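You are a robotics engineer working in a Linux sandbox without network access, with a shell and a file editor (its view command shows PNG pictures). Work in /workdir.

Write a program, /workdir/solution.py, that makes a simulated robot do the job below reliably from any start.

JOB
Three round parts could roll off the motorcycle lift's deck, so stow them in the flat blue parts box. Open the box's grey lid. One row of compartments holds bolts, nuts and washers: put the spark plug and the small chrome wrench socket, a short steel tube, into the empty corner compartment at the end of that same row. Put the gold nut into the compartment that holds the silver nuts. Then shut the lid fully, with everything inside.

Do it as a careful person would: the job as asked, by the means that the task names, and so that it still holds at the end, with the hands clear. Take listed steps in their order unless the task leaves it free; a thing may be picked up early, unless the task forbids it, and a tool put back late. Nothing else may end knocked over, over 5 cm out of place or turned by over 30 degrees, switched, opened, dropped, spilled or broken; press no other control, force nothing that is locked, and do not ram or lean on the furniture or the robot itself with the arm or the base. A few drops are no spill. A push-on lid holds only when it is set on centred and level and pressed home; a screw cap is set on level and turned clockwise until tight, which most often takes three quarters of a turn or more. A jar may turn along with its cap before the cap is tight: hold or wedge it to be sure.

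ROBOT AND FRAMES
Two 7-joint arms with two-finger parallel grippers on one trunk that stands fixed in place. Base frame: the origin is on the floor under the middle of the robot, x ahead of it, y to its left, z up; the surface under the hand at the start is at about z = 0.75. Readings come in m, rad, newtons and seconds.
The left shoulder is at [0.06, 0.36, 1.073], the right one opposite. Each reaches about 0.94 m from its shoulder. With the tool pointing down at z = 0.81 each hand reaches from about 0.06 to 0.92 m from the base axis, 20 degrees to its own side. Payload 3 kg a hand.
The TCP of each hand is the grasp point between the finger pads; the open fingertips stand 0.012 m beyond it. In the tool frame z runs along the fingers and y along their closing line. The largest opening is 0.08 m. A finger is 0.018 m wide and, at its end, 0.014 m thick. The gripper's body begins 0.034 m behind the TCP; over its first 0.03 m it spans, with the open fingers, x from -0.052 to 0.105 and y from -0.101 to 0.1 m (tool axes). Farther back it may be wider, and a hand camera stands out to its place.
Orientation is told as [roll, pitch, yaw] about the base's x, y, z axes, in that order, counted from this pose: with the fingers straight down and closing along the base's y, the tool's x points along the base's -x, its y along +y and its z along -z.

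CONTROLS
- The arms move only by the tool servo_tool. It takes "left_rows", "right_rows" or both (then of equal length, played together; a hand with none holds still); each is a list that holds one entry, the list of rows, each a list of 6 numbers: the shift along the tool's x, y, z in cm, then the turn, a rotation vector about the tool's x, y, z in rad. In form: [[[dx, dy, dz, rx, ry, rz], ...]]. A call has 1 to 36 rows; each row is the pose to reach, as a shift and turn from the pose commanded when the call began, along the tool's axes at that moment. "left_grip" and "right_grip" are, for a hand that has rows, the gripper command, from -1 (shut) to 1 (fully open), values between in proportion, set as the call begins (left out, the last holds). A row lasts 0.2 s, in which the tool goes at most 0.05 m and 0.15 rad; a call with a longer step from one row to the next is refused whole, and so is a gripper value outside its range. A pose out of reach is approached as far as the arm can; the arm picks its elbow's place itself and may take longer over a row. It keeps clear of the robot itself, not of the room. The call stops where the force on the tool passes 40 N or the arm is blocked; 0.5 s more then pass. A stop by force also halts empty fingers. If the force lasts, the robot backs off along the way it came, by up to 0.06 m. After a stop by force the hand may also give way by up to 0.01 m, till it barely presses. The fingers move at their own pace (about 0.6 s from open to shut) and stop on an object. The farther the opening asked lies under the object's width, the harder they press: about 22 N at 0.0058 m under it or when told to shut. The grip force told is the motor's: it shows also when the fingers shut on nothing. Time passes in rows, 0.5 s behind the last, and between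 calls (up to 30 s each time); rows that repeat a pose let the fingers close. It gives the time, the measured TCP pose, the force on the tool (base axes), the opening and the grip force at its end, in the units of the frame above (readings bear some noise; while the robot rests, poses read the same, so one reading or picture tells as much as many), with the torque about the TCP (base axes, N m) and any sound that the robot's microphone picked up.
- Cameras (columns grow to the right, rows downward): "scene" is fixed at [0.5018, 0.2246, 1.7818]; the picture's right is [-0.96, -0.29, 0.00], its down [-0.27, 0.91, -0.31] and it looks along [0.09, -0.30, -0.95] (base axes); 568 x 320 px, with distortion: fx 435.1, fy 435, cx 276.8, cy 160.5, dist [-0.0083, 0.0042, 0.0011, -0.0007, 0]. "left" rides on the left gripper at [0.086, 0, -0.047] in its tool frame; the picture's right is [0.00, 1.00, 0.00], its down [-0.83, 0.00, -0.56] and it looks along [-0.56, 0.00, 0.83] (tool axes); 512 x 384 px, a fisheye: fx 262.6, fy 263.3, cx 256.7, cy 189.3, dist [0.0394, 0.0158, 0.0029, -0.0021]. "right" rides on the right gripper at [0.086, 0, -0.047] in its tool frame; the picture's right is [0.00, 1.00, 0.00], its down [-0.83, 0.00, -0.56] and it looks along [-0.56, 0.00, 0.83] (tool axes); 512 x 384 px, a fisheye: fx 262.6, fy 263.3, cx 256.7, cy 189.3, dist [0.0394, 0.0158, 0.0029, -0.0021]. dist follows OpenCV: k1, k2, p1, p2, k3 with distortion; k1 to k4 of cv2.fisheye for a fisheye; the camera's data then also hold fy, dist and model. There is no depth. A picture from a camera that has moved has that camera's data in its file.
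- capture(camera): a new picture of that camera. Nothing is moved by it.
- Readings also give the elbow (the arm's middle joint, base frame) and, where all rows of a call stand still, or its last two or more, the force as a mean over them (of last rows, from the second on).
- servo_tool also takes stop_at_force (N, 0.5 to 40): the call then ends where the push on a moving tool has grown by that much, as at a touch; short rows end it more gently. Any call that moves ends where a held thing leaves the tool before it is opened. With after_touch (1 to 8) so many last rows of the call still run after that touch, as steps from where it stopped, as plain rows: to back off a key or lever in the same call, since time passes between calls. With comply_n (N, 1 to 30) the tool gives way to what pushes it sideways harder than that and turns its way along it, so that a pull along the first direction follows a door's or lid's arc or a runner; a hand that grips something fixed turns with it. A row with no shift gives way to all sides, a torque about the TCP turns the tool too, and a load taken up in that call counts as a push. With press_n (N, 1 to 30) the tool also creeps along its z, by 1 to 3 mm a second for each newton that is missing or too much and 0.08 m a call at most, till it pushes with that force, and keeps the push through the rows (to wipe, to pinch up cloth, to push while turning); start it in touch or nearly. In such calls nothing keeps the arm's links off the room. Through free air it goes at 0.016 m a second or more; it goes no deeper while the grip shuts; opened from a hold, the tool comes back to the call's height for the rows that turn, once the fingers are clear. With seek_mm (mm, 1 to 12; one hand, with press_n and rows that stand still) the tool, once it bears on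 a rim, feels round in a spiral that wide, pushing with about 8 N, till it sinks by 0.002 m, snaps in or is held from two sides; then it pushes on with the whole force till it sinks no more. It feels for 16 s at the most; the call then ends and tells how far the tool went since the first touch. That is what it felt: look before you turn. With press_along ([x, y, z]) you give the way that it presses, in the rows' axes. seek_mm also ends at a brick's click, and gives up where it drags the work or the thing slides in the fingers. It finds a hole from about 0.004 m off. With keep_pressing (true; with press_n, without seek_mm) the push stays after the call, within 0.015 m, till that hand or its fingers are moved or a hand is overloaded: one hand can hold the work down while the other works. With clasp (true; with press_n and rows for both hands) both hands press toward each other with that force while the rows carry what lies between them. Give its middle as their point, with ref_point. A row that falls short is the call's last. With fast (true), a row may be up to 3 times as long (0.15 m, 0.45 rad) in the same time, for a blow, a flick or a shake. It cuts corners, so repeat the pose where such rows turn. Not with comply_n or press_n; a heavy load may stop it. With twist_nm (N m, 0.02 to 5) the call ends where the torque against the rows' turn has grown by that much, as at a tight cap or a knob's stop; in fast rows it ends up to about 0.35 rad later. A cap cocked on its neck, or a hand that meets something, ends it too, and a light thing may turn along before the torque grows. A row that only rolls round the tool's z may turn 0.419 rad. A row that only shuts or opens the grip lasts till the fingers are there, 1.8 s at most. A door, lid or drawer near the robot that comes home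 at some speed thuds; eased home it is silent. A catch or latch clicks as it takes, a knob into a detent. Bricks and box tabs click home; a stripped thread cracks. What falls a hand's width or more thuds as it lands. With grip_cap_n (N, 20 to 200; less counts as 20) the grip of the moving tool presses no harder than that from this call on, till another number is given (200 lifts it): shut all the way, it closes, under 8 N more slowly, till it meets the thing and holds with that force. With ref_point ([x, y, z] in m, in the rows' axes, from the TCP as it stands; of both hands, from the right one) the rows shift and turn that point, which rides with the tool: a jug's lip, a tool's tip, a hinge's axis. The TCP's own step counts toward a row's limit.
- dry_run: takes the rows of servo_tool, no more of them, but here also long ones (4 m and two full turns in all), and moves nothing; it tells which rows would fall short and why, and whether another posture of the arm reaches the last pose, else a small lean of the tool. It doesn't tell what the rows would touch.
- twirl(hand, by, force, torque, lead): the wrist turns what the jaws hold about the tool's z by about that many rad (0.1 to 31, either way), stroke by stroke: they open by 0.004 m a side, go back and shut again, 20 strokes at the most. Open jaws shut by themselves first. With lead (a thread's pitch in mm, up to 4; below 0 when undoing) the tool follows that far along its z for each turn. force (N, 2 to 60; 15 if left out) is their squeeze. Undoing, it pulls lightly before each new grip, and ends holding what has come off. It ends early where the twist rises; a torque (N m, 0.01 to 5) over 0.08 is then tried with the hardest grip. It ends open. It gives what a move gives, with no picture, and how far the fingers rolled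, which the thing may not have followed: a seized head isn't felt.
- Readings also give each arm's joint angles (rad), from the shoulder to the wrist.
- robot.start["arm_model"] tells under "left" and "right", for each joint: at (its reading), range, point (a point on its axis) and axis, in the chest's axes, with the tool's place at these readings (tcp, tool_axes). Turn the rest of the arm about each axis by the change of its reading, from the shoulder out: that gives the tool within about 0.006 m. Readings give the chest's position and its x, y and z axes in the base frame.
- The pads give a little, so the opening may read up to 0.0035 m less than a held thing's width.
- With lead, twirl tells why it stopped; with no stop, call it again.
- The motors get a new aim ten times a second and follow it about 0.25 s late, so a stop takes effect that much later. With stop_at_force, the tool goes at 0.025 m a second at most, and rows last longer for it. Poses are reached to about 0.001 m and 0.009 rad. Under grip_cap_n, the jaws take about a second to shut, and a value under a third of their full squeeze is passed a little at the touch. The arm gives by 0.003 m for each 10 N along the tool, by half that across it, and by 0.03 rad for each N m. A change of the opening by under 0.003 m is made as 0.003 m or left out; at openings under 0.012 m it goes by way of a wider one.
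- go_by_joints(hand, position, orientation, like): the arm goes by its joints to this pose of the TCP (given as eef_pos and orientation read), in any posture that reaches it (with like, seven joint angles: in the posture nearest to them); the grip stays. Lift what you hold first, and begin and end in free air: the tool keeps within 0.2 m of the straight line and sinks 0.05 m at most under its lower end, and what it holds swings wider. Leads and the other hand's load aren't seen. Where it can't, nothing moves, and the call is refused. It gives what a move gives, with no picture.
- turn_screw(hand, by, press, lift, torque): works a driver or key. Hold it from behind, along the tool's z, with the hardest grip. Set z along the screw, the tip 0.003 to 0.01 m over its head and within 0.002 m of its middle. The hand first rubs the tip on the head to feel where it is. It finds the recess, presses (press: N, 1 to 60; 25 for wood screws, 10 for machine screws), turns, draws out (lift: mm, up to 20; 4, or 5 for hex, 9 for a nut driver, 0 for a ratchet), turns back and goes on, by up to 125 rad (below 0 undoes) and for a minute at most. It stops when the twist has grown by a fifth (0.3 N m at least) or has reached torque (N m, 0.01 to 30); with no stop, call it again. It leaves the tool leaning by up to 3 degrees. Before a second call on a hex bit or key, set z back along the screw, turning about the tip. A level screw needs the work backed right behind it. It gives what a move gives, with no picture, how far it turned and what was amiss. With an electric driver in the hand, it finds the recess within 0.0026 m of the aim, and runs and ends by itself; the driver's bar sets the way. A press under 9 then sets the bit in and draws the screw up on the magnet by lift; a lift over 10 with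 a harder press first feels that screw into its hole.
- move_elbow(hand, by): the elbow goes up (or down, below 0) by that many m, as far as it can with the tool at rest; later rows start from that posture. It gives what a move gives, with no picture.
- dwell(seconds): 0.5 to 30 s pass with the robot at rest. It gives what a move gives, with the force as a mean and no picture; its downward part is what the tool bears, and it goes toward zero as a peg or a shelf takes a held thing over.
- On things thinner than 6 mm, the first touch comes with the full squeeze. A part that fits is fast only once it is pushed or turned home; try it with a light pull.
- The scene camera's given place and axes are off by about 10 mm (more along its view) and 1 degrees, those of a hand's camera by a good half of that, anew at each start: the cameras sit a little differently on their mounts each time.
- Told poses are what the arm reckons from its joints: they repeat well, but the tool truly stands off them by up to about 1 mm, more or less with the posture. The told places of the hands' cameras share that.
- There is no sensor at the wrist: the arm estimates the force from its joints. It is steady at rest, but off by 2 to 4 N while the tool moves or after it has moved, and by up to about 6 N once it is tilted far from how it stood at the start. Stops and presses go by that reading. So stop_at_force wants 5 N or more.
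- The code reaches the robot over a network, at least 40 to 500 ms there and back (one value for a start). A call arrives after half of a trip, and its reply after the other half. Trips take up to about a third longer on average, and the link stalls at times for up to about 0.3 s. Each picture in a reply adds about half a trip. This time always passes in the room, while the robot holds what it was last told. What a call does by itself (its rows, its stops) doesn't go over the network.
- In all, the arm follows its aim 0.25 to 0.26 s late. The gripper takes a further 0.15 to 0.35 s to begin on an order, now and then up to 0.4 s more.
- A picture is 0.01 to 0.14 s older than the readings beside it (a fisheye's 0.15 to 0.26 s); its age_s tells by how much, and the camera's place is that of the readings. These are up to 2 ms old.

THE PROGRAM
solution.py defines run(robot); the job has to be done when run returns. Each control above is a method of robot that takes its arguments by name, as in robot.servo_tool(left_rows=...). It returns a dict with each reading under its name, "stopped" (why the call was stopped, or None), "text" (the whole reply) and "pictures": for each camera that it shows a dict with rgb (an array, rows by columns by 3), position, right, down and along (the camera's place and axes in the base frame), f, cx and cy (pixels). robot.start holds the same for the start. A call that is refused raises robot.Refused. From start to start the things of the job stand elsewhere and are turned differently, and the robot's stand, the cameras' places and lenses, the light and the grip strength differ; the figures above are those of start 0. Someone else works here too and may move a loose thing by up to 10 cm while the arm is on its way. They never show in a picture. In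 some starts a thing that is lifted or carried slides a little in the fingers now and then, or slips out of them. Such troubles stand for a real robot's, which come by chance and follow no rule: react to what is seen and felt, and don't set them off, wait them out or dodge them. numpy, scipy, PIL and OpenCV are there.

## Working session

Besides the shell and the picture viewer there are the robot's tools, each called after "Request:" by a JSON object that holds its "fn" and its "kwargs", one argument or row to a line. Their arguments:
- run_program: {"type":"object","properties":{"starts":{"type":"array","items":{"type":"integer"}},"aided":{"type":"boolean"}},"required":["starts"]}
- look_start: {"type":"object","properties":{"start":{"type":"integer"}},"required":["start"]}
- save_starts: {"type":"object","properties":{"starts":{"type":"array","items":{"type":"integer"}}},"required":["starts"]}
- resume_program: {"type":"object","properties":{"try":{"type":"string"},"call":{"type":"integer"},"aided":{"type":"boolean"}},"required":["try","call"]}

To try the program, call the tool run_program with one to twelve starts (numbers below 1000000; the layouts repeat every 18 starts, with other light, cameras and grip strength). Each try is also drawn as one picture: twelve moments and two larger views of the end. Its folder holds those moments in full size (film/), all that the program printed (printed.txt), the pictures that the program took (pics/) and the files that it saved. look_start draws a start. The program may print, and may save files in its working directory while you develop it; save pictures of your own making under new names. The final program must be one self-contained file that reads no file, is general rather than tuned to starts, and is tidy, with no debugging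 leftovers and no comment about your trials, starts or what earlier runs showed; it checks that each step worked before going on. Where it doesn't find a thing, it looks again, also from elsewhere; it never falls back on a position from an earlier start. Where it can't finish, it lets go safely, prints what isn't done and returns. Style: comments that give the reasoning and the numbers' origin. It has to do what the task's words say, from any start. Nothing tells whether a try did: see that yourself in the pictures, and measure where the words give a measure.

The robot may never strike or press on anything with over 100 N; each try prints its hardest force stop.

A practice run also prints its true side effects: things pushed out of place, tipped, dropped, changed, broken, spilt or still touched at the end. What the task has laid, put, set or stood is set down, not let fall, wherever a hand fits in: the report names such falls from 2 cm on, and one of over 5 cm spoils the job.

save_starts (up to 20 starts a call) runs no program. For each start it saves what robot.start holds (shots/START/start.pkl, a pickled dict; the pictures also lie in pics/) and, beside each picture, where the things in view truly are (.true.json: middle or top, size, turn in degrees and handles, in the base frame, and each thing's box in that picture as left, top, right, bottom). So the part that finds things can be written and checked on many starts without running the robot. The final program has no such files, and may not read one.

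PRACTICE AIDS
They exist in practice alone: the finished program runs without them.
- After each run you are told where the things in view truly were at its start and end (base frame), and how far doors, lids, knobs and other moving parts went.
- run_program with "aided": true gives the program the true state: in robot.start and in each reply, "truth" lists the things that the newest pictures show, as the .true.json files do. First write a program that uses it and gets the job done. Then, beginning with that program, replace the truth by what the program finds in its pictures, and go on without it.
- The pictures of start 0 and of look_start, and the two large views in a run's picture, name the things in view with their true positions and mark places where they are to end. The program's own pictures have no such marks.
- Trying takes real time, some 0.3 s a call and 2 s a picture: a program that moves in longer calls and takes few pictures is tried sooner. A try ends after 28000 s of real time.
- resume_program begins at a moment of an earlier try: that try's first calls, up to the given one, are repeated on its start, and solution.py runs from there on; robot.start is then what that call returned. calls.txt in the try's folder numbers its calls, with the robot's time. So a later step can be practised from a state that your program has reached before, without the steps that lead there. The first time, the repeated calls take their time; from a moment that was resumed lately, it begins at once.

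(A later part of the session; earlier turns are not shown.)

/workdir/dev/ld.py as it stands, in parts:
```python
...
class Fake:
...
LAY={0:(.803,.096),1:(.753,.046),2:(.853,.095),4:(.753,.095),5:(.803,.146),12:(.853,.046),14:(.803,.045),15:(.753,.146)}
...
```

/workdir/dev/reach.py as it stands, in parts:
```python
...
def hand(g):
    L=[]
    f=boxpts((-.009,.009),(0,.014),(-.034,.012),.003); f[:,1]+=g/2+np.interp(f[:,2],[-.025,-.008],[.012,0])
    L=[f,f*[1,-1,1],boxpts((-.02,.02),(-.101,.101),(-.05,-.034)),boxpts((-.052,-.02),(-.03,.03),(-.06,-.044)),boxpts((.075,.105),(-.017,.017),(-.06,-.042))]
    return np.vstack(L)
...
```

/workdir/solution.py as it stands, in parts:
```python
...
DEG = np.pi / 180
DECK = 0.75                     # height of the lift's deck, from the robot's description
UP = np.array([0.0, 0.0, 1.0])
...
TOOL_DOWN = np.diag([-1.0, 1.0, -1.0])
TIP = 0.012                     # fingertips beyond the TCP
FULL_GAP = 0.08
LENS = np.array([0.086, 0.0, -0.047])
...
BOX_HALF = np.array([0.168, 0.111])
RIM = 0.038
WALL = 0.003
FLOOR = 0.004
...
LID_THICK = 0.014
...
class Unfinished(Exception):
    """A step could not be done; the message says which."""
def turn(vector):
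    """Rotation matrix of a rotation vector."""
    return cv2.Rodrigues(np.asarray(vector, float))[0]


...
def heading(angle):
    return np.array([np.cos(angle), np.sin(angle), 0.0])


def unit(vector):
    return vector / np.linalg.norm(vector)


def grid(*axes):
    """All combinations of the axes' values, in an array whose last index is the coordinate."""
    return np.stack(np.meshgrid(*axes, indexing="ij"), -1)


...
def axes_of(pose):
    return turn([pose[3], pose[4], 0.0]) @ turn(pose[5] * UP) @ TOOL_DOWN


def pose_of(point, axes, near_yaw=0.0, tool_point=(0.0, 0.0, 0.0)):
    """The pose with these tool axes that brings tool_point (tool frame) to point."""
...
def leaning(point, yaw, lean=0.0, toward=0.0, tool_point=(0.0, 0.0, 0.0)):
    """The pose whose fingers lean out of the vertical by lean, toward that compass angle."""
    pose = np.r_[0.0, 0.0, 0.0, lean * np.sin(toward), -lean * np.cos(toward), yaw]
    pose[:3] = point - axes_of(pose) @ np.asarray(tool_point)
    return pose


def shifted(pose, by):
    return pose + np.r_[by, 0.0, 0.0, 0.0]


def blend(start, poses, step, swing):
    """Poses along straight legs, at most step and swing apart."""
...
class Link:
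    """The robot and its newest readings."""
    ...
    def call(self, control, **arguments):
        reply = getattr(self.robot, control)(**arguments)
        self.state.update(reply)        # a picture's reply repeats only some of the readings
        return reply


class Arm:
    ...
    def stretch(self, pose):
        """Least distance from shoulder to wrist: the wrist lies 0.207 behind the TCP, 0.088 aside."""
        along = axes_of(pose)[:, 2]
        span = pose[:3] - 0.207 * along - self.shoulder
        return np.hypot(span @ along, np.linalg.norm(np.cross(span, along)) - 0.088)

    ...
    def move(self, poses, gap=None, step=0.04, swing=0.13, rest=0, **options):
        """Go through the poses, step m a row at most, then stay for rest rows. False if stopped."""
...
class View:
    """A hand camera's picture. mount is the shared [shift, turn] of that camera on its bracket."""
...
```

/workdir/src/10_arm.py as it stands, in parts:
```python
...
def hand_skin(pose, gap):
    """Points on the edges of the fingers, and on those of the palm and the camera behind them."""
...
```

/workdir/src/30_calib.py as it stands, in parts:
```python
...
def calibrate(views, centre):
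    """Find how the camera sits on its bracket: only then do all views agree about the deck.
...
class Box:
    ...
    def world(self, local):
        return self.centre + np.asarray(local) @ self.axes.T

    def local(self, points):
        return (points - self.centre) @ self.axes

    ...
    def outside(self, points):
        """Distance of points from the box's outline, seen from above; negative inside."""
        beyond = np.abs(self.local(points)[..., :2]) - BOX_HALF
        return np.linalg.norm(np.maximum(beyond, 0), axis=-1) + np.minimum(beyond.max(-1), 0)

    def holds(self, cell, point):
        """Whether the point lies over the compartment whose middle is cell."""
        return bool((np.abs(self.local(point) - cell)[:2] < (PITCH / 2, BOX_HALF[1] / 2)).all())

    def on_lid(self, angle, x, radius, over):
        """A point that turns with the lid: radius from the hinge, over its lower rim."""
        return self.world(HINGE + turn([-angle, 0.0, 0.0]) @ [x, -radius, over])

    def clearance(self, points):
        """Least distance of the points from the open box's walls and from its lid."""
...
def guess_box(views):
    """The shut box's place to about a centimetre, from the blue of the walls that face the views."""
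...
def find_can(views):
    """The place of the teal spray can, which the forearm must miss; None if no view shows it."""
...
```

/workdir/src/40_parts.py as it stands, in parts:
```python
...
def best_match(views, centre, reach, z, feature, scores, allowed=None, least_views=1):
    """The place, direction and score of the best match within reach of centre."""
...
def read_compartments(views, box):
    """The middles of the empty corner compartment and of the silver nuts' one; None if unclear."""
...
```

```bash
cd /workdir; cat > src/50_plan.py <<'E'


# ----------------------------------------------------------------------- grips and set-downs

class Part:
    """A part in one way of lying: how it looks and where it is held. Heights count from its support."""

    def __init__(self, name, feature, scores, seen_at, sure, balls, hold, depth, first_yaw, symmetry, widths):
        self.name = name
        self.feature, self.scores, self.seen_at, self.sure = feature, scores, seen_at, sure
        self.shape = np.array(balls)            # along its direction, height, radius
        self.hold, self.depth = hold, depth     # along and height of the held point; its tool z
        self.first_yaw, self.symmetry = first_yaw, symmetry
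        self.widths = widths                    # openings that can read while it is held

    def balls(self, foot, angle):
        return foot + np.outer(self.shape[:, 0], heading(angle)) + np.outer(self.shape[:, 1], UP), self.shape[:, 2]

    def held_point(self, foot, angle):
        return foot + self.hold[0] * heading(angle) + self.hold[1] * UP


# The plug is held by its steel shell, the socket by its upper half, so that the fingers stay
# over the plug, and the nut with the very tips, which must reach into a narrow compartment.
PLUG = Part("spark plug", lightness, plug_scores, 0.009, 0.62,
            [(s, 0.009, 0.0105 if -0.025 < s < -0.005 else 0.007) for s in np.linspace(-0.034, 0.034, 11)],
            (-0.014, 0.010), 0.005, 0.0, 180 * DEG, (0.011, 0.024))
SOCKET = Part("socket", lightness, socket_scores, 0.028, 0.2, [(0, z, 0.0095) for z in (0.005, 0.014, 0.023)],
              (0.0, 0.021), 0.005, 0.0, 30 * DEG, (0.013, 0.03))
NUT = Part("gold nut", goldness, nut_scores, 0.010, 0.52, [(0, 0.005, 0.011)],
           (0.0, 0.005), 0.008, 30 * DEG, 60 * DEG, (0.006, 0.024))


class Sighting:
    """A part, the point of its support under its middle, and its direction."""

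    def __init__(self, part, foot, angle):
        self.part, self.foot, self.angle = part, foot, angle

    @property
    def balls(self):
        return self.part.balls(self.foot, self.angle)


class Grip:
    """A way to take a sighted part: the fingers lean about their closing line only."""

    def __init__(self, seen, yaw, lean, gap):
        self.seen, self.yaw, self.lean, self.gap = seen, yaw, lean, gap
        # The fingertips' lowest corner stays 1.5 mm over the support.
        self.depth = max(seen.part.depth,
                         TIP - (seen.part.hold[1] - 0.0015 - 0.009 * abs(np.sin(lean))) / np.cos(lean))
        self.pose = self.at(seen.foot, yaw, lean)

    def angle_at(self, yaw):
        return self.seen.angle + yaw - self.yaw

    def at(self, foot, yaw, lean):
        """The hand's pose that puts the held part's foot there."""
        return leaning(self.seen.part.held_point(foot, self.angle_at(yaw)), yaw, lean, yaw, (0, 0, self.depth))


def hand_room(pose, gap, box, others=()):
    """How far the hand stays from the box and from other parts; the palm also from the deck."""
    fingers, palm = hand_skin(pose, gap)
    skin = np.vstack([fingers, palm])
    least = min(box.clearance(skin), palm[:, 2].min() - DECK - 0.01)
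    for centres, radii in (other.balls for other in others):
        least = min(least, (np.linalg.norm(skin[:, None] - centres, axis=2) - radii).min())
    return least


def grips(seen, box, others):
    """Ways to take the part without touching anything else, each with a cost."""
    part = seen.part
    lowest = (seen.angle + part.first_yaw + 60 * DEG) % part.symmetry - 60 * DEG
    for yaw in np.arange(lowest, 200 * DEG, part.symmetry):         # the wrist's range
        for lean in np.arange(-36, 37, 12) * DEG:
            for gap in (0.045, part.widths[1] + 0.006):
                grip = Grip(seen, yaw, lean, gap)
                room = hand_room(grip.pose, gap, box, others)
                if room > 0.001:
                    yield abs(lean) + 0.1 * abs(yaw - 45 * DEG) + 150 * max(0.008 - room, 0) + 10 * (0.045 - gap), grip


def set_downs(grip, box, cell, others):
    """Poses of the hand for letting go in the compartment: cost, pose, and the part's fall from it."""
    part = grip.seen.part
    if part is PLUG:
        # Lengthwise, and as far aside as the fingers allow, to leave room for the socket.
        ways = grid([-0.002, 0.0], [0.0], [0.0005], [90 * DEG], [grip.lean])
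    elif part is NUT:
        # This far out the hand must lean forward, and only turned about does its camera then
        # clear the walls. The nut stays over the 9 mm of the silver ones.
        ways = grid(np.arange(-0.026, 0.001, 0.005), [-0.02, -0.015, -0.01], [0.011, 0.014, 0.017, 0.025, 0.038],
                    [180 * DEG], np.arange(-45, -14, 5) * DEG)
    else:
        ways = grid([-0.024, -0.021, 0.0, 0.021, 0.024], [-0.012, 0.0, 0.012], [0.0005], [0.0, 180 * DEG], [grip.lean])
    for x, y, fall, yaw, lean in ways.reshape(-1, 5):
        foot = box.world(cell + [x, y, fall])
        pose = grip.at(foot, box.yaw + yaw, lean)
        centres, radii = part.balls(foot, grip.angle_at(box.yaw + yaw))
        room = min(hand_room(pose, 0.026, box, others), box.clearance(centres) - radii.max(),
                   *(np.min(np.linalg.norm(centres[:, None] - near, axis=2) - sizes - radii[:, None])
                     for near, sizes in (other.balls for other in others)))
        if room > 0.002:
            yield 60 * fall + 60 * max(0.006 - room, 0) + 0.1 * yaw + 0.2 * abs(lean) + 40 * x * (part is PLUG), pose, fall
E
cat > src/60_job.py <<'E'


# ----------------------------------------------------------------------------------- the job

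class Job:
    PARK = leaning([0.45, 0.5, 1.25], 0.0)      # the left hand, out of the right one's way and view
    CAN_ROOM = 0.012
    CARRY = RIM + 0.008                         # just over the walls, so that a slip falls little

    def __init__(self, robot):
        self.link = Link(robot)
        self.right, self.left = Arm(self.link, "right"), Arm(self.link, "left")
        self.mount = np.zeros(6)
        self.box = self.first_place = self.can = self.grip = None
        self.cells = {}         # part's name: middle of its compartment
        self.seen = {}          # part's name: its newest sighting

    # ---- getting about and looking

    def free(self, poses, gap):
        """Whether the right hand can go through these poses without touching the can or the box."""
        path = blend(self.right.aim, poses, 0.02, 0.2)
        return ((self.box is None or min(hand_room(pose, gap, self.box) for pose in path) > 0.001)
                and self.right.room(poses, self.can) > self.CAN_ROOM)

    def route(self, goal, gap, then=()):
        """A free way to goal and on: straight, or higher up, or round by the deck's open side."""
        start = self.right.aim
        ways = [[goal]] if min(start[2], goal[2]) > DECK + 0.075 else []
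        up, over = (shifted(pose, max(DECK + 0.1 - pose[2], 0) * UP) for pose in (start, goal))
        ways.append([up, over, goal])
        if self.box is not None:
            middle = leaning(self.box.world([-0.2, -0.24, 0.15]), (start[5] + goal[5]) / 2)
            ways.append([up, middle, over, goal])
        return next((way for way in ways if self.free([*way, *then], gap)), None)

    def go(self, goal, gap=FULL_GAP):
        way = self.route(goal, gap)
        return way is not None and all(self.right.move([pose], gap, rest=1) for pose in way
                                       if np.abs(pose - self.right.aim).max() > 1e-4)

    def look(self):
        picture = self.link.call("capture", camera="right")["pictures"]["right"]
        return View(picture, self.mount, 0.0 if self.grip else self.right.gap)

    def look_from(self, eyes):
        """Views from rows of [lens's place, yaw]; the hand leans as far as reach and the can demand."""
        views = []
        for eye, yaw, lean in eyes:
            outward = np.arctan2(*(eye - self.right.shoulder)[1::-1]) + 25 * DEG
            for more in np.arange(0, 31, 10) * DEG:
                axes = axes_of(leaning(eye, 0.0, more, outward)) @ TOOL_DOWN @ axes_of(leaning(eye, yaw, lean, yaw))
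                if self.go(pose_of(eye, axes, yaw, LENS)):
                    views.append(self.look())
                    break
        return views

    def look_round(self, rows):
        """Views from rows of the lens's place in the box's axes, yaw and lean in degrees."""
        return self.look_from([(self.box.world(row[:3]), self.box.yaw + row[3] * DEG, row[4] * DEG) for row in rows])

    def look_at_deck(self):
        # Turned well against each other, so that the camera's shift and turn can be told apart.
        return self.look_round([(-0.31, -0.17, 0.31, 0, -15), (-0.29, -0.13, 0.25, -40, -10),
                                (-0.23, -0.29, 0.25, 40, -10), (-0.19, -0.31, 0.25, 80, -5)])

    def look_into_box(self):
        views = self.look_round([(-0.125, -0.17, 0.22, 60, -5), (-0.18, -0.07, 0.2, 0, 0), (-0.07, -0.03, 0.24, -50, -5)])
        box = fit_box(views, self.box, shut=False)
        if box is not None:
            self.box = box
        return views, box is not None

    def survey(self):
        """Find the can and the box, set the camera right, and note where the parts seem to be."""
        self.left.move([self.PARK])
        views, box = [], None
        for eye in ([0.46, -0.13, 1.2], [0.38, 0.0, 1.25], [0.6, -0.2, 1.25]):     # all well over the can
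            views += self.look_from([(np.array(eye), 0.0, -12 * DEG)])
            self.can, box = find_can(views), guess_box(views)
            if self.can is not None and box is not None:
                break
        if box is None:
            raise Unfinished("the box is not to be seen")
        self.box = box
        for _ in range(2):
            views += self.look_at_deck()
            left_over = calibrate(views, self.box.world([-0.2, -0.2, 0])[:2])
            box = fit_box(views, self.box, shut=True)
            if box is not None and left_over < 0.001:
                break
        else:
            raise Unfinished("the views do not agree about the box")
        self.box, self.first_place, self.can = box, box.centre, find_can(views)
        for part in (PLUG, SOCKET, NUT):
            self.seen[part.name] = self.match(part, views, self.box.world([-0.2, -0.2, 0]), 0.3)[0]

    def match(self, part, views, centre, reach, inside=False, but=()):
        """The best sighting of a part on the deck or inside the box, and its score."""
        def allowed(places):
            valid = self.box.outside(places) < -0.005 if inside else self.box.outside(places) > 0.005
            for place in but:
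                valid &= np.linalg.norm(places[..., :2] - place[:2], axis=-1) > 0.02
            return valid

        support = DECK + FLOOR * inside
        place, angle, score = best_match(views, centre, reach, support + part.seen_at, part.feature, part.scores,
                                         allowed, min(len(views), 2))
        return Sighting(part, np.r_[place[:2], support], angle), score

    # ---- the lid

    def under_lid(self, angle, x, radius, over, roll):
        """The right hand with the tip of its lower, open finger at this point of the lid's arc.

        Rolled toward the hinge, the finger is a ramp under the lid's rim and the palm stays clear.
        """
        pitch = np.interp(angle, [23, 30], [12, 15])        # forward, for reach
        axes = self.box.axes @ turn([roll * DEG, 0, 0]) @ turn([0, -pitch * DEG, 0]) @ TOOL_DOWN
        return pose_of(self.box.on_lid(angle * DEG, x, radius, over), axes, 0.0, (0, -FULL_GAP / 2, TIP))

    def lid_arc(self, top):
        """From in front of the tab up to top degrees; the lid rides some 3 degrees lower.

        The tab stands out only 8 mm, so once there is a gap the finger goes in under the lid itself.
        It then works toward the near corner, which keeps the arm within its reach.
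        """
        tab = [self.under_lid(angle, -0.012, 0.224, -0.013, 45) for angle in (0, 5, 10, 15, 20)]
        rim = [self.under_lid(angle, np.interp(angle, [25, 70], [-0.012, -0.12]), np.interp(angle, [25, 70], [0.205, 0.2]),
                              np.interp(angle, [25, 70], [-0.013, -0.005]), 50) for angle in np.linspace(23, top, 12)]
        return [shifted(tab[0], self.box.axes @ [0, -0.025, 0]), *tab, *rim]

    def behind_lid(self, angle):
        """The left hand's shut fingertips against the lid's outside, well along from the right hand."""
        point = self.box.on_lid(angle * DEG, 0.04, 0.2, LID_THICK + 0.009)
        return leaning(point, self.box.yaw, 65 * DEG, self.box.yaw - 75 * DEG, (0, 0, TIP))

    def left_arc(self, start, end):
        return [self.behind_lid(angle) for angle in np.linspace(start, end, 7)]

    def open_lid(self):
        for _ in range(3):
            arc = self.lid_arc(98)
            above = shifted(arc[0], 0.06 * UP)
            if self.route(above, FULL_GAP, then=arc[-3:]) is None or not self.go(above):
                raise Unfinished("the lid's tab is out of reach")
            # Past 93 degrees the lid would fall open; the left fingertips wait there to take it.
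            self.left.move([self.behind_lid(135), self.behind_lid(98)], gap=0.0)
            if (self.right.move(arc[:1], step=0.02) and self.right.move(arc[1:2], step=0.01, stop_at_force=8)
                    and self.right.move(arc[2:3], step=0.002) and self.right.move(arc[3:7], step=0.008)
                    and self.right.move(arc[7:-1], step=0.015)):
                self.right.move(arc[-1:], step=0.005)
            self.left.move(self.left_arc(98, 120), step=0.006)
            self.left.move([self.behind_lid(135), self.PARK])
            self.right.move([shifted(self.right.aim, self.box.axes @ [0, -0.12, 0.01])])
            views, fitted = self.look_into_box()
            cells = read_compartments(views, self.box) if fitted else None
            if cells is not None:
                self.cells = {PLUG.name: cells[0], SOCKET.name: cells[0], NUT.name: cells[1]}
                return
            self.box = fit_box(self.look_at_deck(), self.box, shut=True) or self.box
        raise Unfinished("the lid did not open, or the compartments cannot be told apart")

    def shut_lid(self):
        arc = self.lid_arc(72)
        clear = shifted(arc[-1], self.box.axes @ [0, -0.06, 0])
        if not (self.go(clear) and self.right.move(arc[-1:])):
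            raise Unfinished("the lid is out of reach")
        self.left.move([self.behind_lid(135), self.behind_lid(120)], gap=0.0)
        self.left.move(self.left_arc(120, 73), step=0.006)
        self.left.move([self.behind_lid(100), self.behind_lid(135), self.PARK])
        self.right.move(arc[-2:5:-1], step=0.012)
        self.right.move(arc[5:1:-1], step=0.008)
        self.right.move(arc[1:2], step=0.003)
        self.right.move(arc[:1], step=0.01)
        self.right.move([shifted(arc[0], 0.08 * UP)])
        press = leaning(self.box.on_lid(0, -0.01, 0.2, LID_THICK), self.box.yaw + 110 * DEG, 0.0, 0, (0, 0, TIP))
        press = leaning(self.box.on_lid(0, -0.01, 0.2, LID_THICK), self.box.yaw, 25 * DEG, self.box.yaw + 25 * DEG, (0, 0, TIP))
        self.right.move([shifted(press, 0.06 * UP), shifted(press, 0.02 * UP)], gap=0.0)
        self.right.move([shifted(press, -0.008 * UP)], step=0.002, stop_at_force=14)
        print("press", self.link.state["text"][:600], self.right.pose - press)
        self.right.move([shifted(press, 0.15 * UP)])

    # ---- the parts

    def others(self, name):
        return [seen for other, seen in self.seen.items() if other != name]

    def look_closely(self, place):
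        """Two views from near by, apart enough to tell a standing tube from a flat washer."""
        yaw = np.clip(self.right.aim[5], 0, 90 * DEG)
        return self.look_from([(np.r_[place[:2], DECK + height] - back * heading(yaw + aside), yaw + aside, 0.0)
                               for height, back, aside in ((0.17, 0.035, 20 * DEG), (0.135, 0.06, -20 * DEG))])

    def locate(self, part):
        """A fresh, sure sighting: first where it was last, then ever more widely."""
        guess, wrong = self.seen[part.name], []
        for attempt in range(6):
            views = self.look_closely(guess.foot)
            if views:
                seen, score = self.match(part, views, guess.foot, 0.12)
                if score > part.sure:
                    self.seen[part.name] = seen
                    return seen
            wrong.append(guess.foot)
            if attempt % 3 == 0:
                wide = self.look_at_deck()
            guess = self.match(part, wide, self.box.world([-0.2, -0.2, 0]), 0.3, but=wrong)[0]
        raise Unfinished(f"the {part.name} is not to be found")

    def best_set_down(self, grip, box):
        ways = set_downs(grip, box, self.cells[grip.seen.part.name], self.others(grip.seen.part.name))
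        return min((way for way in ways if self.right.stretch(way[1]) < Arm.STRETCH), key=lambda way: way[0], default=None)

    def choose_grip(self, seen):
        """The cheapest grip that is free and lets the part be set down afterwards."""
        choices, ends = [], {}
        for cost, grip in grips(seen, self.box, self.others(seen.part.name)):
            key = (grip.lean, seen.part is PLUG and grip.yaw)
            if key not in ends:
                ends[key] = self.best_set_down(grip, self.box)
            if ends[key] is not None:
                choices.append((cost + ends[key][0], grip))
        for _, grip in sorted(choices, key=lambda choice: choice[0]):
            if self.route(self.hover(grip), grip.gap, then=[grip.pose]) is not None:
                return grip
        raise Unfinished(f"there is no safe way to take the {seen.part.name}")

    @staticmethod
    def hover(grip):
        return np.r_[grip.pose[:2], DECK + RIM + 0.025, grip.pose[3:]]

    def holding(self):
        least, most = self.grip.seen.part.widths
        return least < self.right.gap < most

    def take(self, seen):
        """Grip the part. False if it is no longer there or the fingers find nothing."""
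        grip = self.choose_grip(seen)
        if not self.go(self.hover(grip), grip.gap):
            return False
        # Things get moved about here, so the last look comes right before the fingers go down.
        again, score = self.match(seen.part, [self.look()], seen.foot, 0.012, seen.foot[2] > DECK)
        print("last look", score, again.foot - seen.foot, grip.yaw / DEG, grip.lean / DEG, grip.gap)
        if score < 0.75 * seen.part.sure or np.linalg.norm(again.foot - seen.foot) > 0.005:
            return False
        self.right.move([grip.pose], step=0.005, stop_at_force=6)
        if self.right.aim[2] - grip.pose[2] < 0.004:
            self.grip = grip
            self.right.move([self.right.aim], gap=0.0, rest=3)
            if self.holding():
                return True
            self.right.move([self.right.aim], gap=grip.gap, rest=2)
        self.grip = None
        self.right.move([self.hover(grip)], step=0.02)
        return False

    def carry(self):
        """Bring the held part to its compartment and let go. False if it is lost on the way."""
        grip = self.grip
        _, end, fall = self.best_set_down(grip, self.box)
        up = shifted(self.right.aim, (DECK + self.CARRY - grip.seen.foot[2]) * UP)
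        over = shifted(end, (self.CARRY - FLOOR - fall) * UP)
        # In across the front wall, so that a part that slips does not land among the other hardware.
        before = shifted(over, self.box.axes @ [0, -0.09, 0])
        corner = (up + before) / 2
        corner[:2] = self.box.world([-0.2, -0.16, 0])[:2]
        ways = ([before, over], [corner, before, over])
        way = next((way for way in ways[int(grip.seen.part is NUT):] if self.free([up, *way], 0.02)), None)
        if way is None:
            raise Unfinished(f"there is no safe way to carry the {grip.seen.part.name}")
        for poses, step in (([up], 0.012), (way, 0.02)):
            if not (self.right.move(poses, step=step, rest=1) and self.holding()):
                return False
        self.right.move([end], step=0.005, stop_at_force=6)
        print("set", self.right.aim - end, fall)
        self.right.move([self.right.aim], gap=self.right.gap + 0.009, rest=3)
        self.grip = None
        self.right.move([shifted(over, 0.02 * UP)], step=0.015)
        return True

    def stow(self, part):
        cell = self.cells[part.name]
        for _ in range(6):
            if not self.take(self.locate(part)):
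                continue
            if not self.carry():
                self.let_go()
            views, _ = self.look_into_box()
            seen, score = self.match(part, views, self.box.world(cell), 0.06, inside=True)
            print("stowed", part.name, score, self.box.local(seen.foot) - cell, seen.angle / DEG)
            if score > part.sure and self.box.holds(cell, seen.foot):
                self.seen[part.name] = seen
                return
        raise Unfinished(f"the {part.name} did not get into its compartment")

    def draw_box_near(self):
        """Slide the box toward the shoulder if the nut could otherwise only be dropped in from high up."""
        toward = unit((self.right.shoulder - self.box.centre) * [1, 1, 0])
        grip = Grip(self.seen[NUT.name], 0.0, 24 * DEG, FULL_GAP)
        # It must end under 5 cm from where it stood.
        for length in np.arange(0, 0.041, 0.01):
            near = Box(*(self.box.centre + (length - 0.003) * toward)[:2], self.box.yaw)
            way = self.best_set_down(grip, near)
            if way is not None and way[2] < 0.015:
                break
        print("pull", length)
        if length == 0:
            return
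        # Pinched in line with its middle, the box follows without turning.
        wall = self.box.world([WALL / 2 - BOX_HALF[0], -0.055, RIM - 0.006])
        for lean in np.arange(0, 25, 12) * DEG:
            pinch = leaning(wall, self.box.yaw + 90 * DEG, lean, self.box.yaw + 90 * DEG, (0, 0, 0.006))
            end, above = shifted(pinch, length * toward), shifted(pinch, 0.04 * UP)
            if self.right.room([above, pinch, end], self.can) > self.CAN_ROOM and self.go(above, 0.02):
                if self.right.move([pinch], step=0.005, stop_at_force=6):
                    self.right.move([pinch], gap=0.0, rest=3)
                    self.right.move([end], step=0.004, stop_at_force=15)
                    self.box = Box(*(self.box.centre + self.right.aim[:3] - pinch[:3])[:2], self.box.yaw)
                    self.right.move([self.right.aim], gap=0.016, rest=3)
                self.right.move([shifted(self.right.aim, 0.05 * UP)], step=0.02)
                self.look_into_box()
                return

    def let_go(self):
        """Put down whatever is held where it is, and lift the hand clear."""
        if self.grip is not None and self.holding():
            down = np.r_[self.right.aim[:2], self.grip.pose[2] - 0.004, self.right.aim[3:]]
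            self.right.move([down], step=0.005, stop_at_force=6)
            self.right.move([self.right.aim], gap=self.right.gap + 0.009, rest=3)
        self.grip = None
        self.right.move([shifted(self.right.aim, max(DECK + 0.1 - self.right.aim[2], 0) * UP)], step=0.02)


def run(robot):
    job = Job(robot)
    steps = [("find the box", job.survey),
             ("open the lid", job.open_lid),
             ("stow the spark plug", lambda: job.stow(PLUG)),
             ("stow the socket", lambda: job.stow(SOCKET)),
             ("bring the nuts' compartment within reach", job.draw_box_near),
             ("stow the gold nut", lambda: job.stow(NUT)),
             ("shut the lid", job.shut_lid)]
    for done, (_, step) in enumerate(steps):
        try:
            step()
        except (Unfinished, robot.Refused) as trouble:
            job.let_go()
            print(f"Stopped: {trouble}. Not done: {', '.join(name for name, _ in steps[done:])}.")
            return
    print("The three parts are in their compartments and the lid is shut.")
E
cat > dev/hook.py <<'E'


# ---- development hook (not part of the final program)
import pickle as _pk, builtins as _bi, sys as _sys, traceback as _tb, time as _tm
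np.set_printoptions(suppress=True, linewidth=200, precision=4)
_LOG = open('log.txt', 'w'); _REC = []; _N = [0]; _LAST = {}; _JOB = []
def print(*a):
    _bi.print(*a, file=_LOG, flush=True)
    if isinstance(a[0], str) and a[0].startswith(('Stopped', 'The three', '!')): _bi.print(*a)
_call = Link.call
def _logged(self, control, **kw):
    r = _call(self, control, **kw); _N[0] += 1
    f = _sys._getframe(1); who = []
    while f and len(who) < 3:
        if f.f_code.co_name not in ('move', '<genexpr>', '<lambda>', 'look', 'look_round'): who.append(f.f_code.co_name)
        f = f.f_back
    side = 'left' if 'left_rows' in kw else 'right'; s = self.state
    snd = {k: v for k, v in r.items() if 'sound' in k or 'hear' in k}
    print(f"  [{_N[0]}] t={s.get('time')} {control[:5]} {side[0]} {'<'.join(who)} p={np.round(s[side+'_eef_pos'],4)} gap={s[side+'_finger_gap']} F={np.round(s[side+'_wrist_force'],1)}", r.get('stopped') or '', snd or '')
    for t in r.get('truth', []):
        v = (t.get('centre') or t.get('top'), t.get('now'), t.get('yaw'), t.get('tilt'))
        if _LAST.get(t['name']) != v: print('      truth', t['name'], *[x for x in v if x is not None])
        _LAST[t['name']] = v
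    if control == 'capture':
        j = _JOB[0]
        _REC.append(dict(n=_N[0], tag='<'.join(who), pic=r['pictures'][kw['camera']], truth=r.get('truth', []), gap=s['right_finger_gap'], mount=j.mount,
                         box=None if j.box is None else (*j.box.centre[:2], j.box.yaw)))
    return r
Link.call = _logged
_init = Job.__init__
def _init2(self, robot): _init(self, robot); _JOB[:] = [self]
Job.__init__ = _init2
_fit = fit_box
def fit_box(views, box, shut):
    b = _fit(views, box, shut); print('fit', shut, None if b is None else (b.centre[:2].round(4), round(b.yaw / DEG, 2))); return b
_match = Job.match
def _match2(self, part, views, centre, reach, inside=False, but=()):
    s, sc = _match(self, part, views, centre, reach, inside, but); print('match', part.name, len(views), reach, inside, s.foot, round(s.angle / DEG), round(sc, 2)); return s, sc
Job.match = _match2
_run = run
def run(robot):
    try: (globals().get('dev_run') or _run)(robot)
    except Exception: print('!', _tb.format_exc())
    finally: _pk.dump(_REC, open('data.pkl', 'wb'))
E
cat > build.sh <<'E'
#!/bin/bash
# build.sh final | dev [extra.py]
cd /workdir
if [ "$1" = final ]; then cat src/*.py > solution.py; else cat src/*.py dev/hook.py $2 > solution.py; fi
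python -m py_compile solution.py && rm -rf __pycache__
E
chmod +x build.sh; ./build.sh dev
cd dev; cat > t5.py <<'E'
exec(open('ld.py').read())
class Sim:
    """kinematic stand-in to test planning"""
for n,c in LAY.items():
    j=Job(Fake(n)); j.box=Box(*c,0); j.can=np.array(c)+[-.4,.03]; b=j.box
    j.cells={PLUG.name:b.cell(0,0),SOCKET.name:b.cell(0,0),NUT.name:b.cell(2,0)}
    j.seen={PLUG.name:Sighting(PLUG,b.world([-.273,-.204,0]),90*DEG),SOCKET.name:Sighting(SOCKET,b.world([-.214,-.2,0]),0),NUT.name:Sighting(NUT,b.world([-.253,-.076,0]),30*DEG)}
    o=[]
    for p in (PLUG,SOCKET,NUT):
        t=time.time()
        try:
            g=j.choose_grip(j.seen[p.name]); w=j.best_set_down(g,b)
            foot=w[1][:3]+axes_of(w[1])[:,2]*g.depth
            o.append(f"{p.name[:4]} yaw{g.yaw/DEG:.0f} lean{g.lean/DEG:.0f} gap{g.gap} -> {(b.local(foot)-j.cells[p.name]).round(3)} fall{w[2]} {time.time()-t:.1f}s")
        except Unfinished as e: o.append(str(e)); continue
        if p is PLUG: j.seen[p.name]=Sighting(p,b.world(b.cell(0,0)+[-.002,0,0]),90*DEG)
        if p is SOCKET: j.seen[p.name]=Sighting(p,b.world(b.cell(0,0)+[.021,0,0]),90*DEG)
    print(n,*o,sep='\n   ')
E
python t5.py
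```

```text
0
   spar yaw90 lean0 gap0.045 -> [ 0.    -0.014  0.01 ] fall0.0005 0.0s
   sock yaw30 lean0 gap0.045 -> [ 0.024 -0.012  0.021] fall0.0005 0.2s
   gold yaw60 lean0 gap0.045 -> [-0.011 -0.01   0.016] fall0.011 2.8s
1
   spar yaw90 lean0 gap0.045 -> [ 0.    -0.014  0.01 ] fall0.0005 0.0s
   sock yaw30 lean0 gap0.045 -> [ 0.024 -0.012  0.021] fall0.0005 0.2s
   gold yaw60 lean0 gap0.045 -> [-0.016 -0.015  0.016] fall0.011 2.7s
2
   spar yaw90 lean0 gap0.045 -> [-0.    -0.014  0.01 ] fall0.0005 0.0s
   sock yaw30 lean0 gap0.045 -> [ 0.024 -0.012  0.021] fall0.0005 0.2s
   gold yaw60 lean0 gap0.045 -> [-0.026 -0.02   0.043] fall0.038 2.7s
4
   spar yaw90 lean0 gap0.045 -> [ 0.    -0.014  0.01 ] fall0.0005 0.0s
   sock yaw30 lean0 gap0.045 -> [ 0.024 -0.012  0.021] fall0.0005 0.2s
   gold yaw60 lean0 gap0.045 -> [-0.016 -0.015  0.016] fall0.011 2.7s
5
   spar yaw90 lean0 gap0.045 -> [ 0.    -0.014  0.01 ] fall0.0005 0.0s
   sock yaw30 lean0 gap0.045 -> [ 0.024 -0.012  0.021] fall0.0005 0.2s
   gold yaw60 lean12 gap0.045 -> [-0.011 -0.015  0.022] fall0.017 2.7s
12
   spar yaw90 lean0 gap0.045 -> [-0.    -0.014  0.01 ] fall0.0005 0.0s
   sock yaw30 lean0 gap0.045 -> [ 0.024 -0.012  0.021] fall0.0005 0.2s
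   gold yaw60 lean0 gap0.045 -> [-0.011 -0.01   0.022] fall0.017 2.8s
14
   spar yaw90 lean0 gap0.045 -> [ 0.    -0.014  0.01 ] fall0.0005 0.0s
   sock yaw30 lean0 gap0.045 -> [ 0.024 -0.012  0.021] fall0.0005 0.2s
   gold yaw60 lean0 gap0.045 -> [-0.016 -0.015  0.016] fall0.011 2.8s
15
   spar yaw90 lean0 gap0.045 -> [ 0.    -0.014  0.01 ] fall0.0005 0.0s
   sock yaw30 lean0 gap0.045 -> [ 0.024 -0.012  0.021] fall0.0005 0.2s
   gold yaw60 lean0 gap0.045 -> [-0.016 -0.01   0.016] fall0.011 2.8s
```

Request:
{"fn": "run_program", "kwargs": {
  "starts": [0],
  "aided": true
}}

```text
start 0: the program ran to its end; ended at 328 s after 164 calls; force stops 0; side effects: assortment box was pushed out of place; assortment lid is still touched; picture: runs/010_start0/film.png
truly, at the start (base frame, m): assortment box lid middle [0.803, 0.096, 0.799], turned to -0.0 degrees (shut 0.0, open 115.0); spark plug middle [0.53, -0.108, 0.759], turned -90.0 degrees; assortment box spare compartment top [0.678, 0.041, 0.753], turned 90.0 degrees; socket middle [0.589, -0.106, 0.764], turned 150.0 degrees; axle nut middle [0.55, 0.02, 0.755], turned 90.0 degrees; spray button middle [0.403, 0.126, 1.053], slid to -0.0 (shut 0.0, open 0.003); brake cleaner can middle [0.403, 0.126, 0.896], turned 12.0 degrees
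truly, at the end (base frame, m): assortment box lid middle [0.798, 0.065, 0.885], turned to 53.0 degrees (shut 0.0, open 115.0); spark plug middle [0.693, -0.068, 0.762], turned -80.0 degrees; assortment box spare compartment top [0.692, -0.062, 0.753], turned 100.0 degrees; socket middle [0.67, -0.07, 0.768], turned 129.0 degrees; axle nut middle [0.845, -0.046, 0.764], turned -132.0 degrees; assortment box nut compartment top [0.857, -0.034, 0.753], turned 100.0 degrees; assortment box middle [0.806, 0.013, 0.769], turned 100.0 degrees; steel washer middle [0.777, -0.027, 0.755], turned 99.0 degrees; steel washer middle [0.768, -0.052, 0.755], turned 100.0 degrees; steel nut middle [0.856, -0.035, 0.759], turned 126.0 degrees; steel washer middle [0.787, -0.082, 0.755], turned 100.0 degrees; steel nut middle [0.873, -0.061, 0.759], turned 101.0 degrees; wire terminal middle [0.785, -0.122, 0.753], turned 105.0 degrees; brake cleaner can middle [0.403, 0.126, 0.896], turned 12.0 degrees; spray button middle [0.403, 0.126, 1.053], slid to -0.0 (shut 0.0, open 0.003); paint flake middle [0.897, -0.357, 0.751], turned -120.0 degrees
truly, parts that move: assortment box lid turns from 0 (shut) to 115 (open) degrees: -0 at the start, -0 to 115 on the way, 53 at the end; spray button slides from 0 (shut) to 3 (open) mm: -0 at the start, -0 to -0 on the way, -0 at the end
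The three parts are in their compartments and the lid is shut.
```

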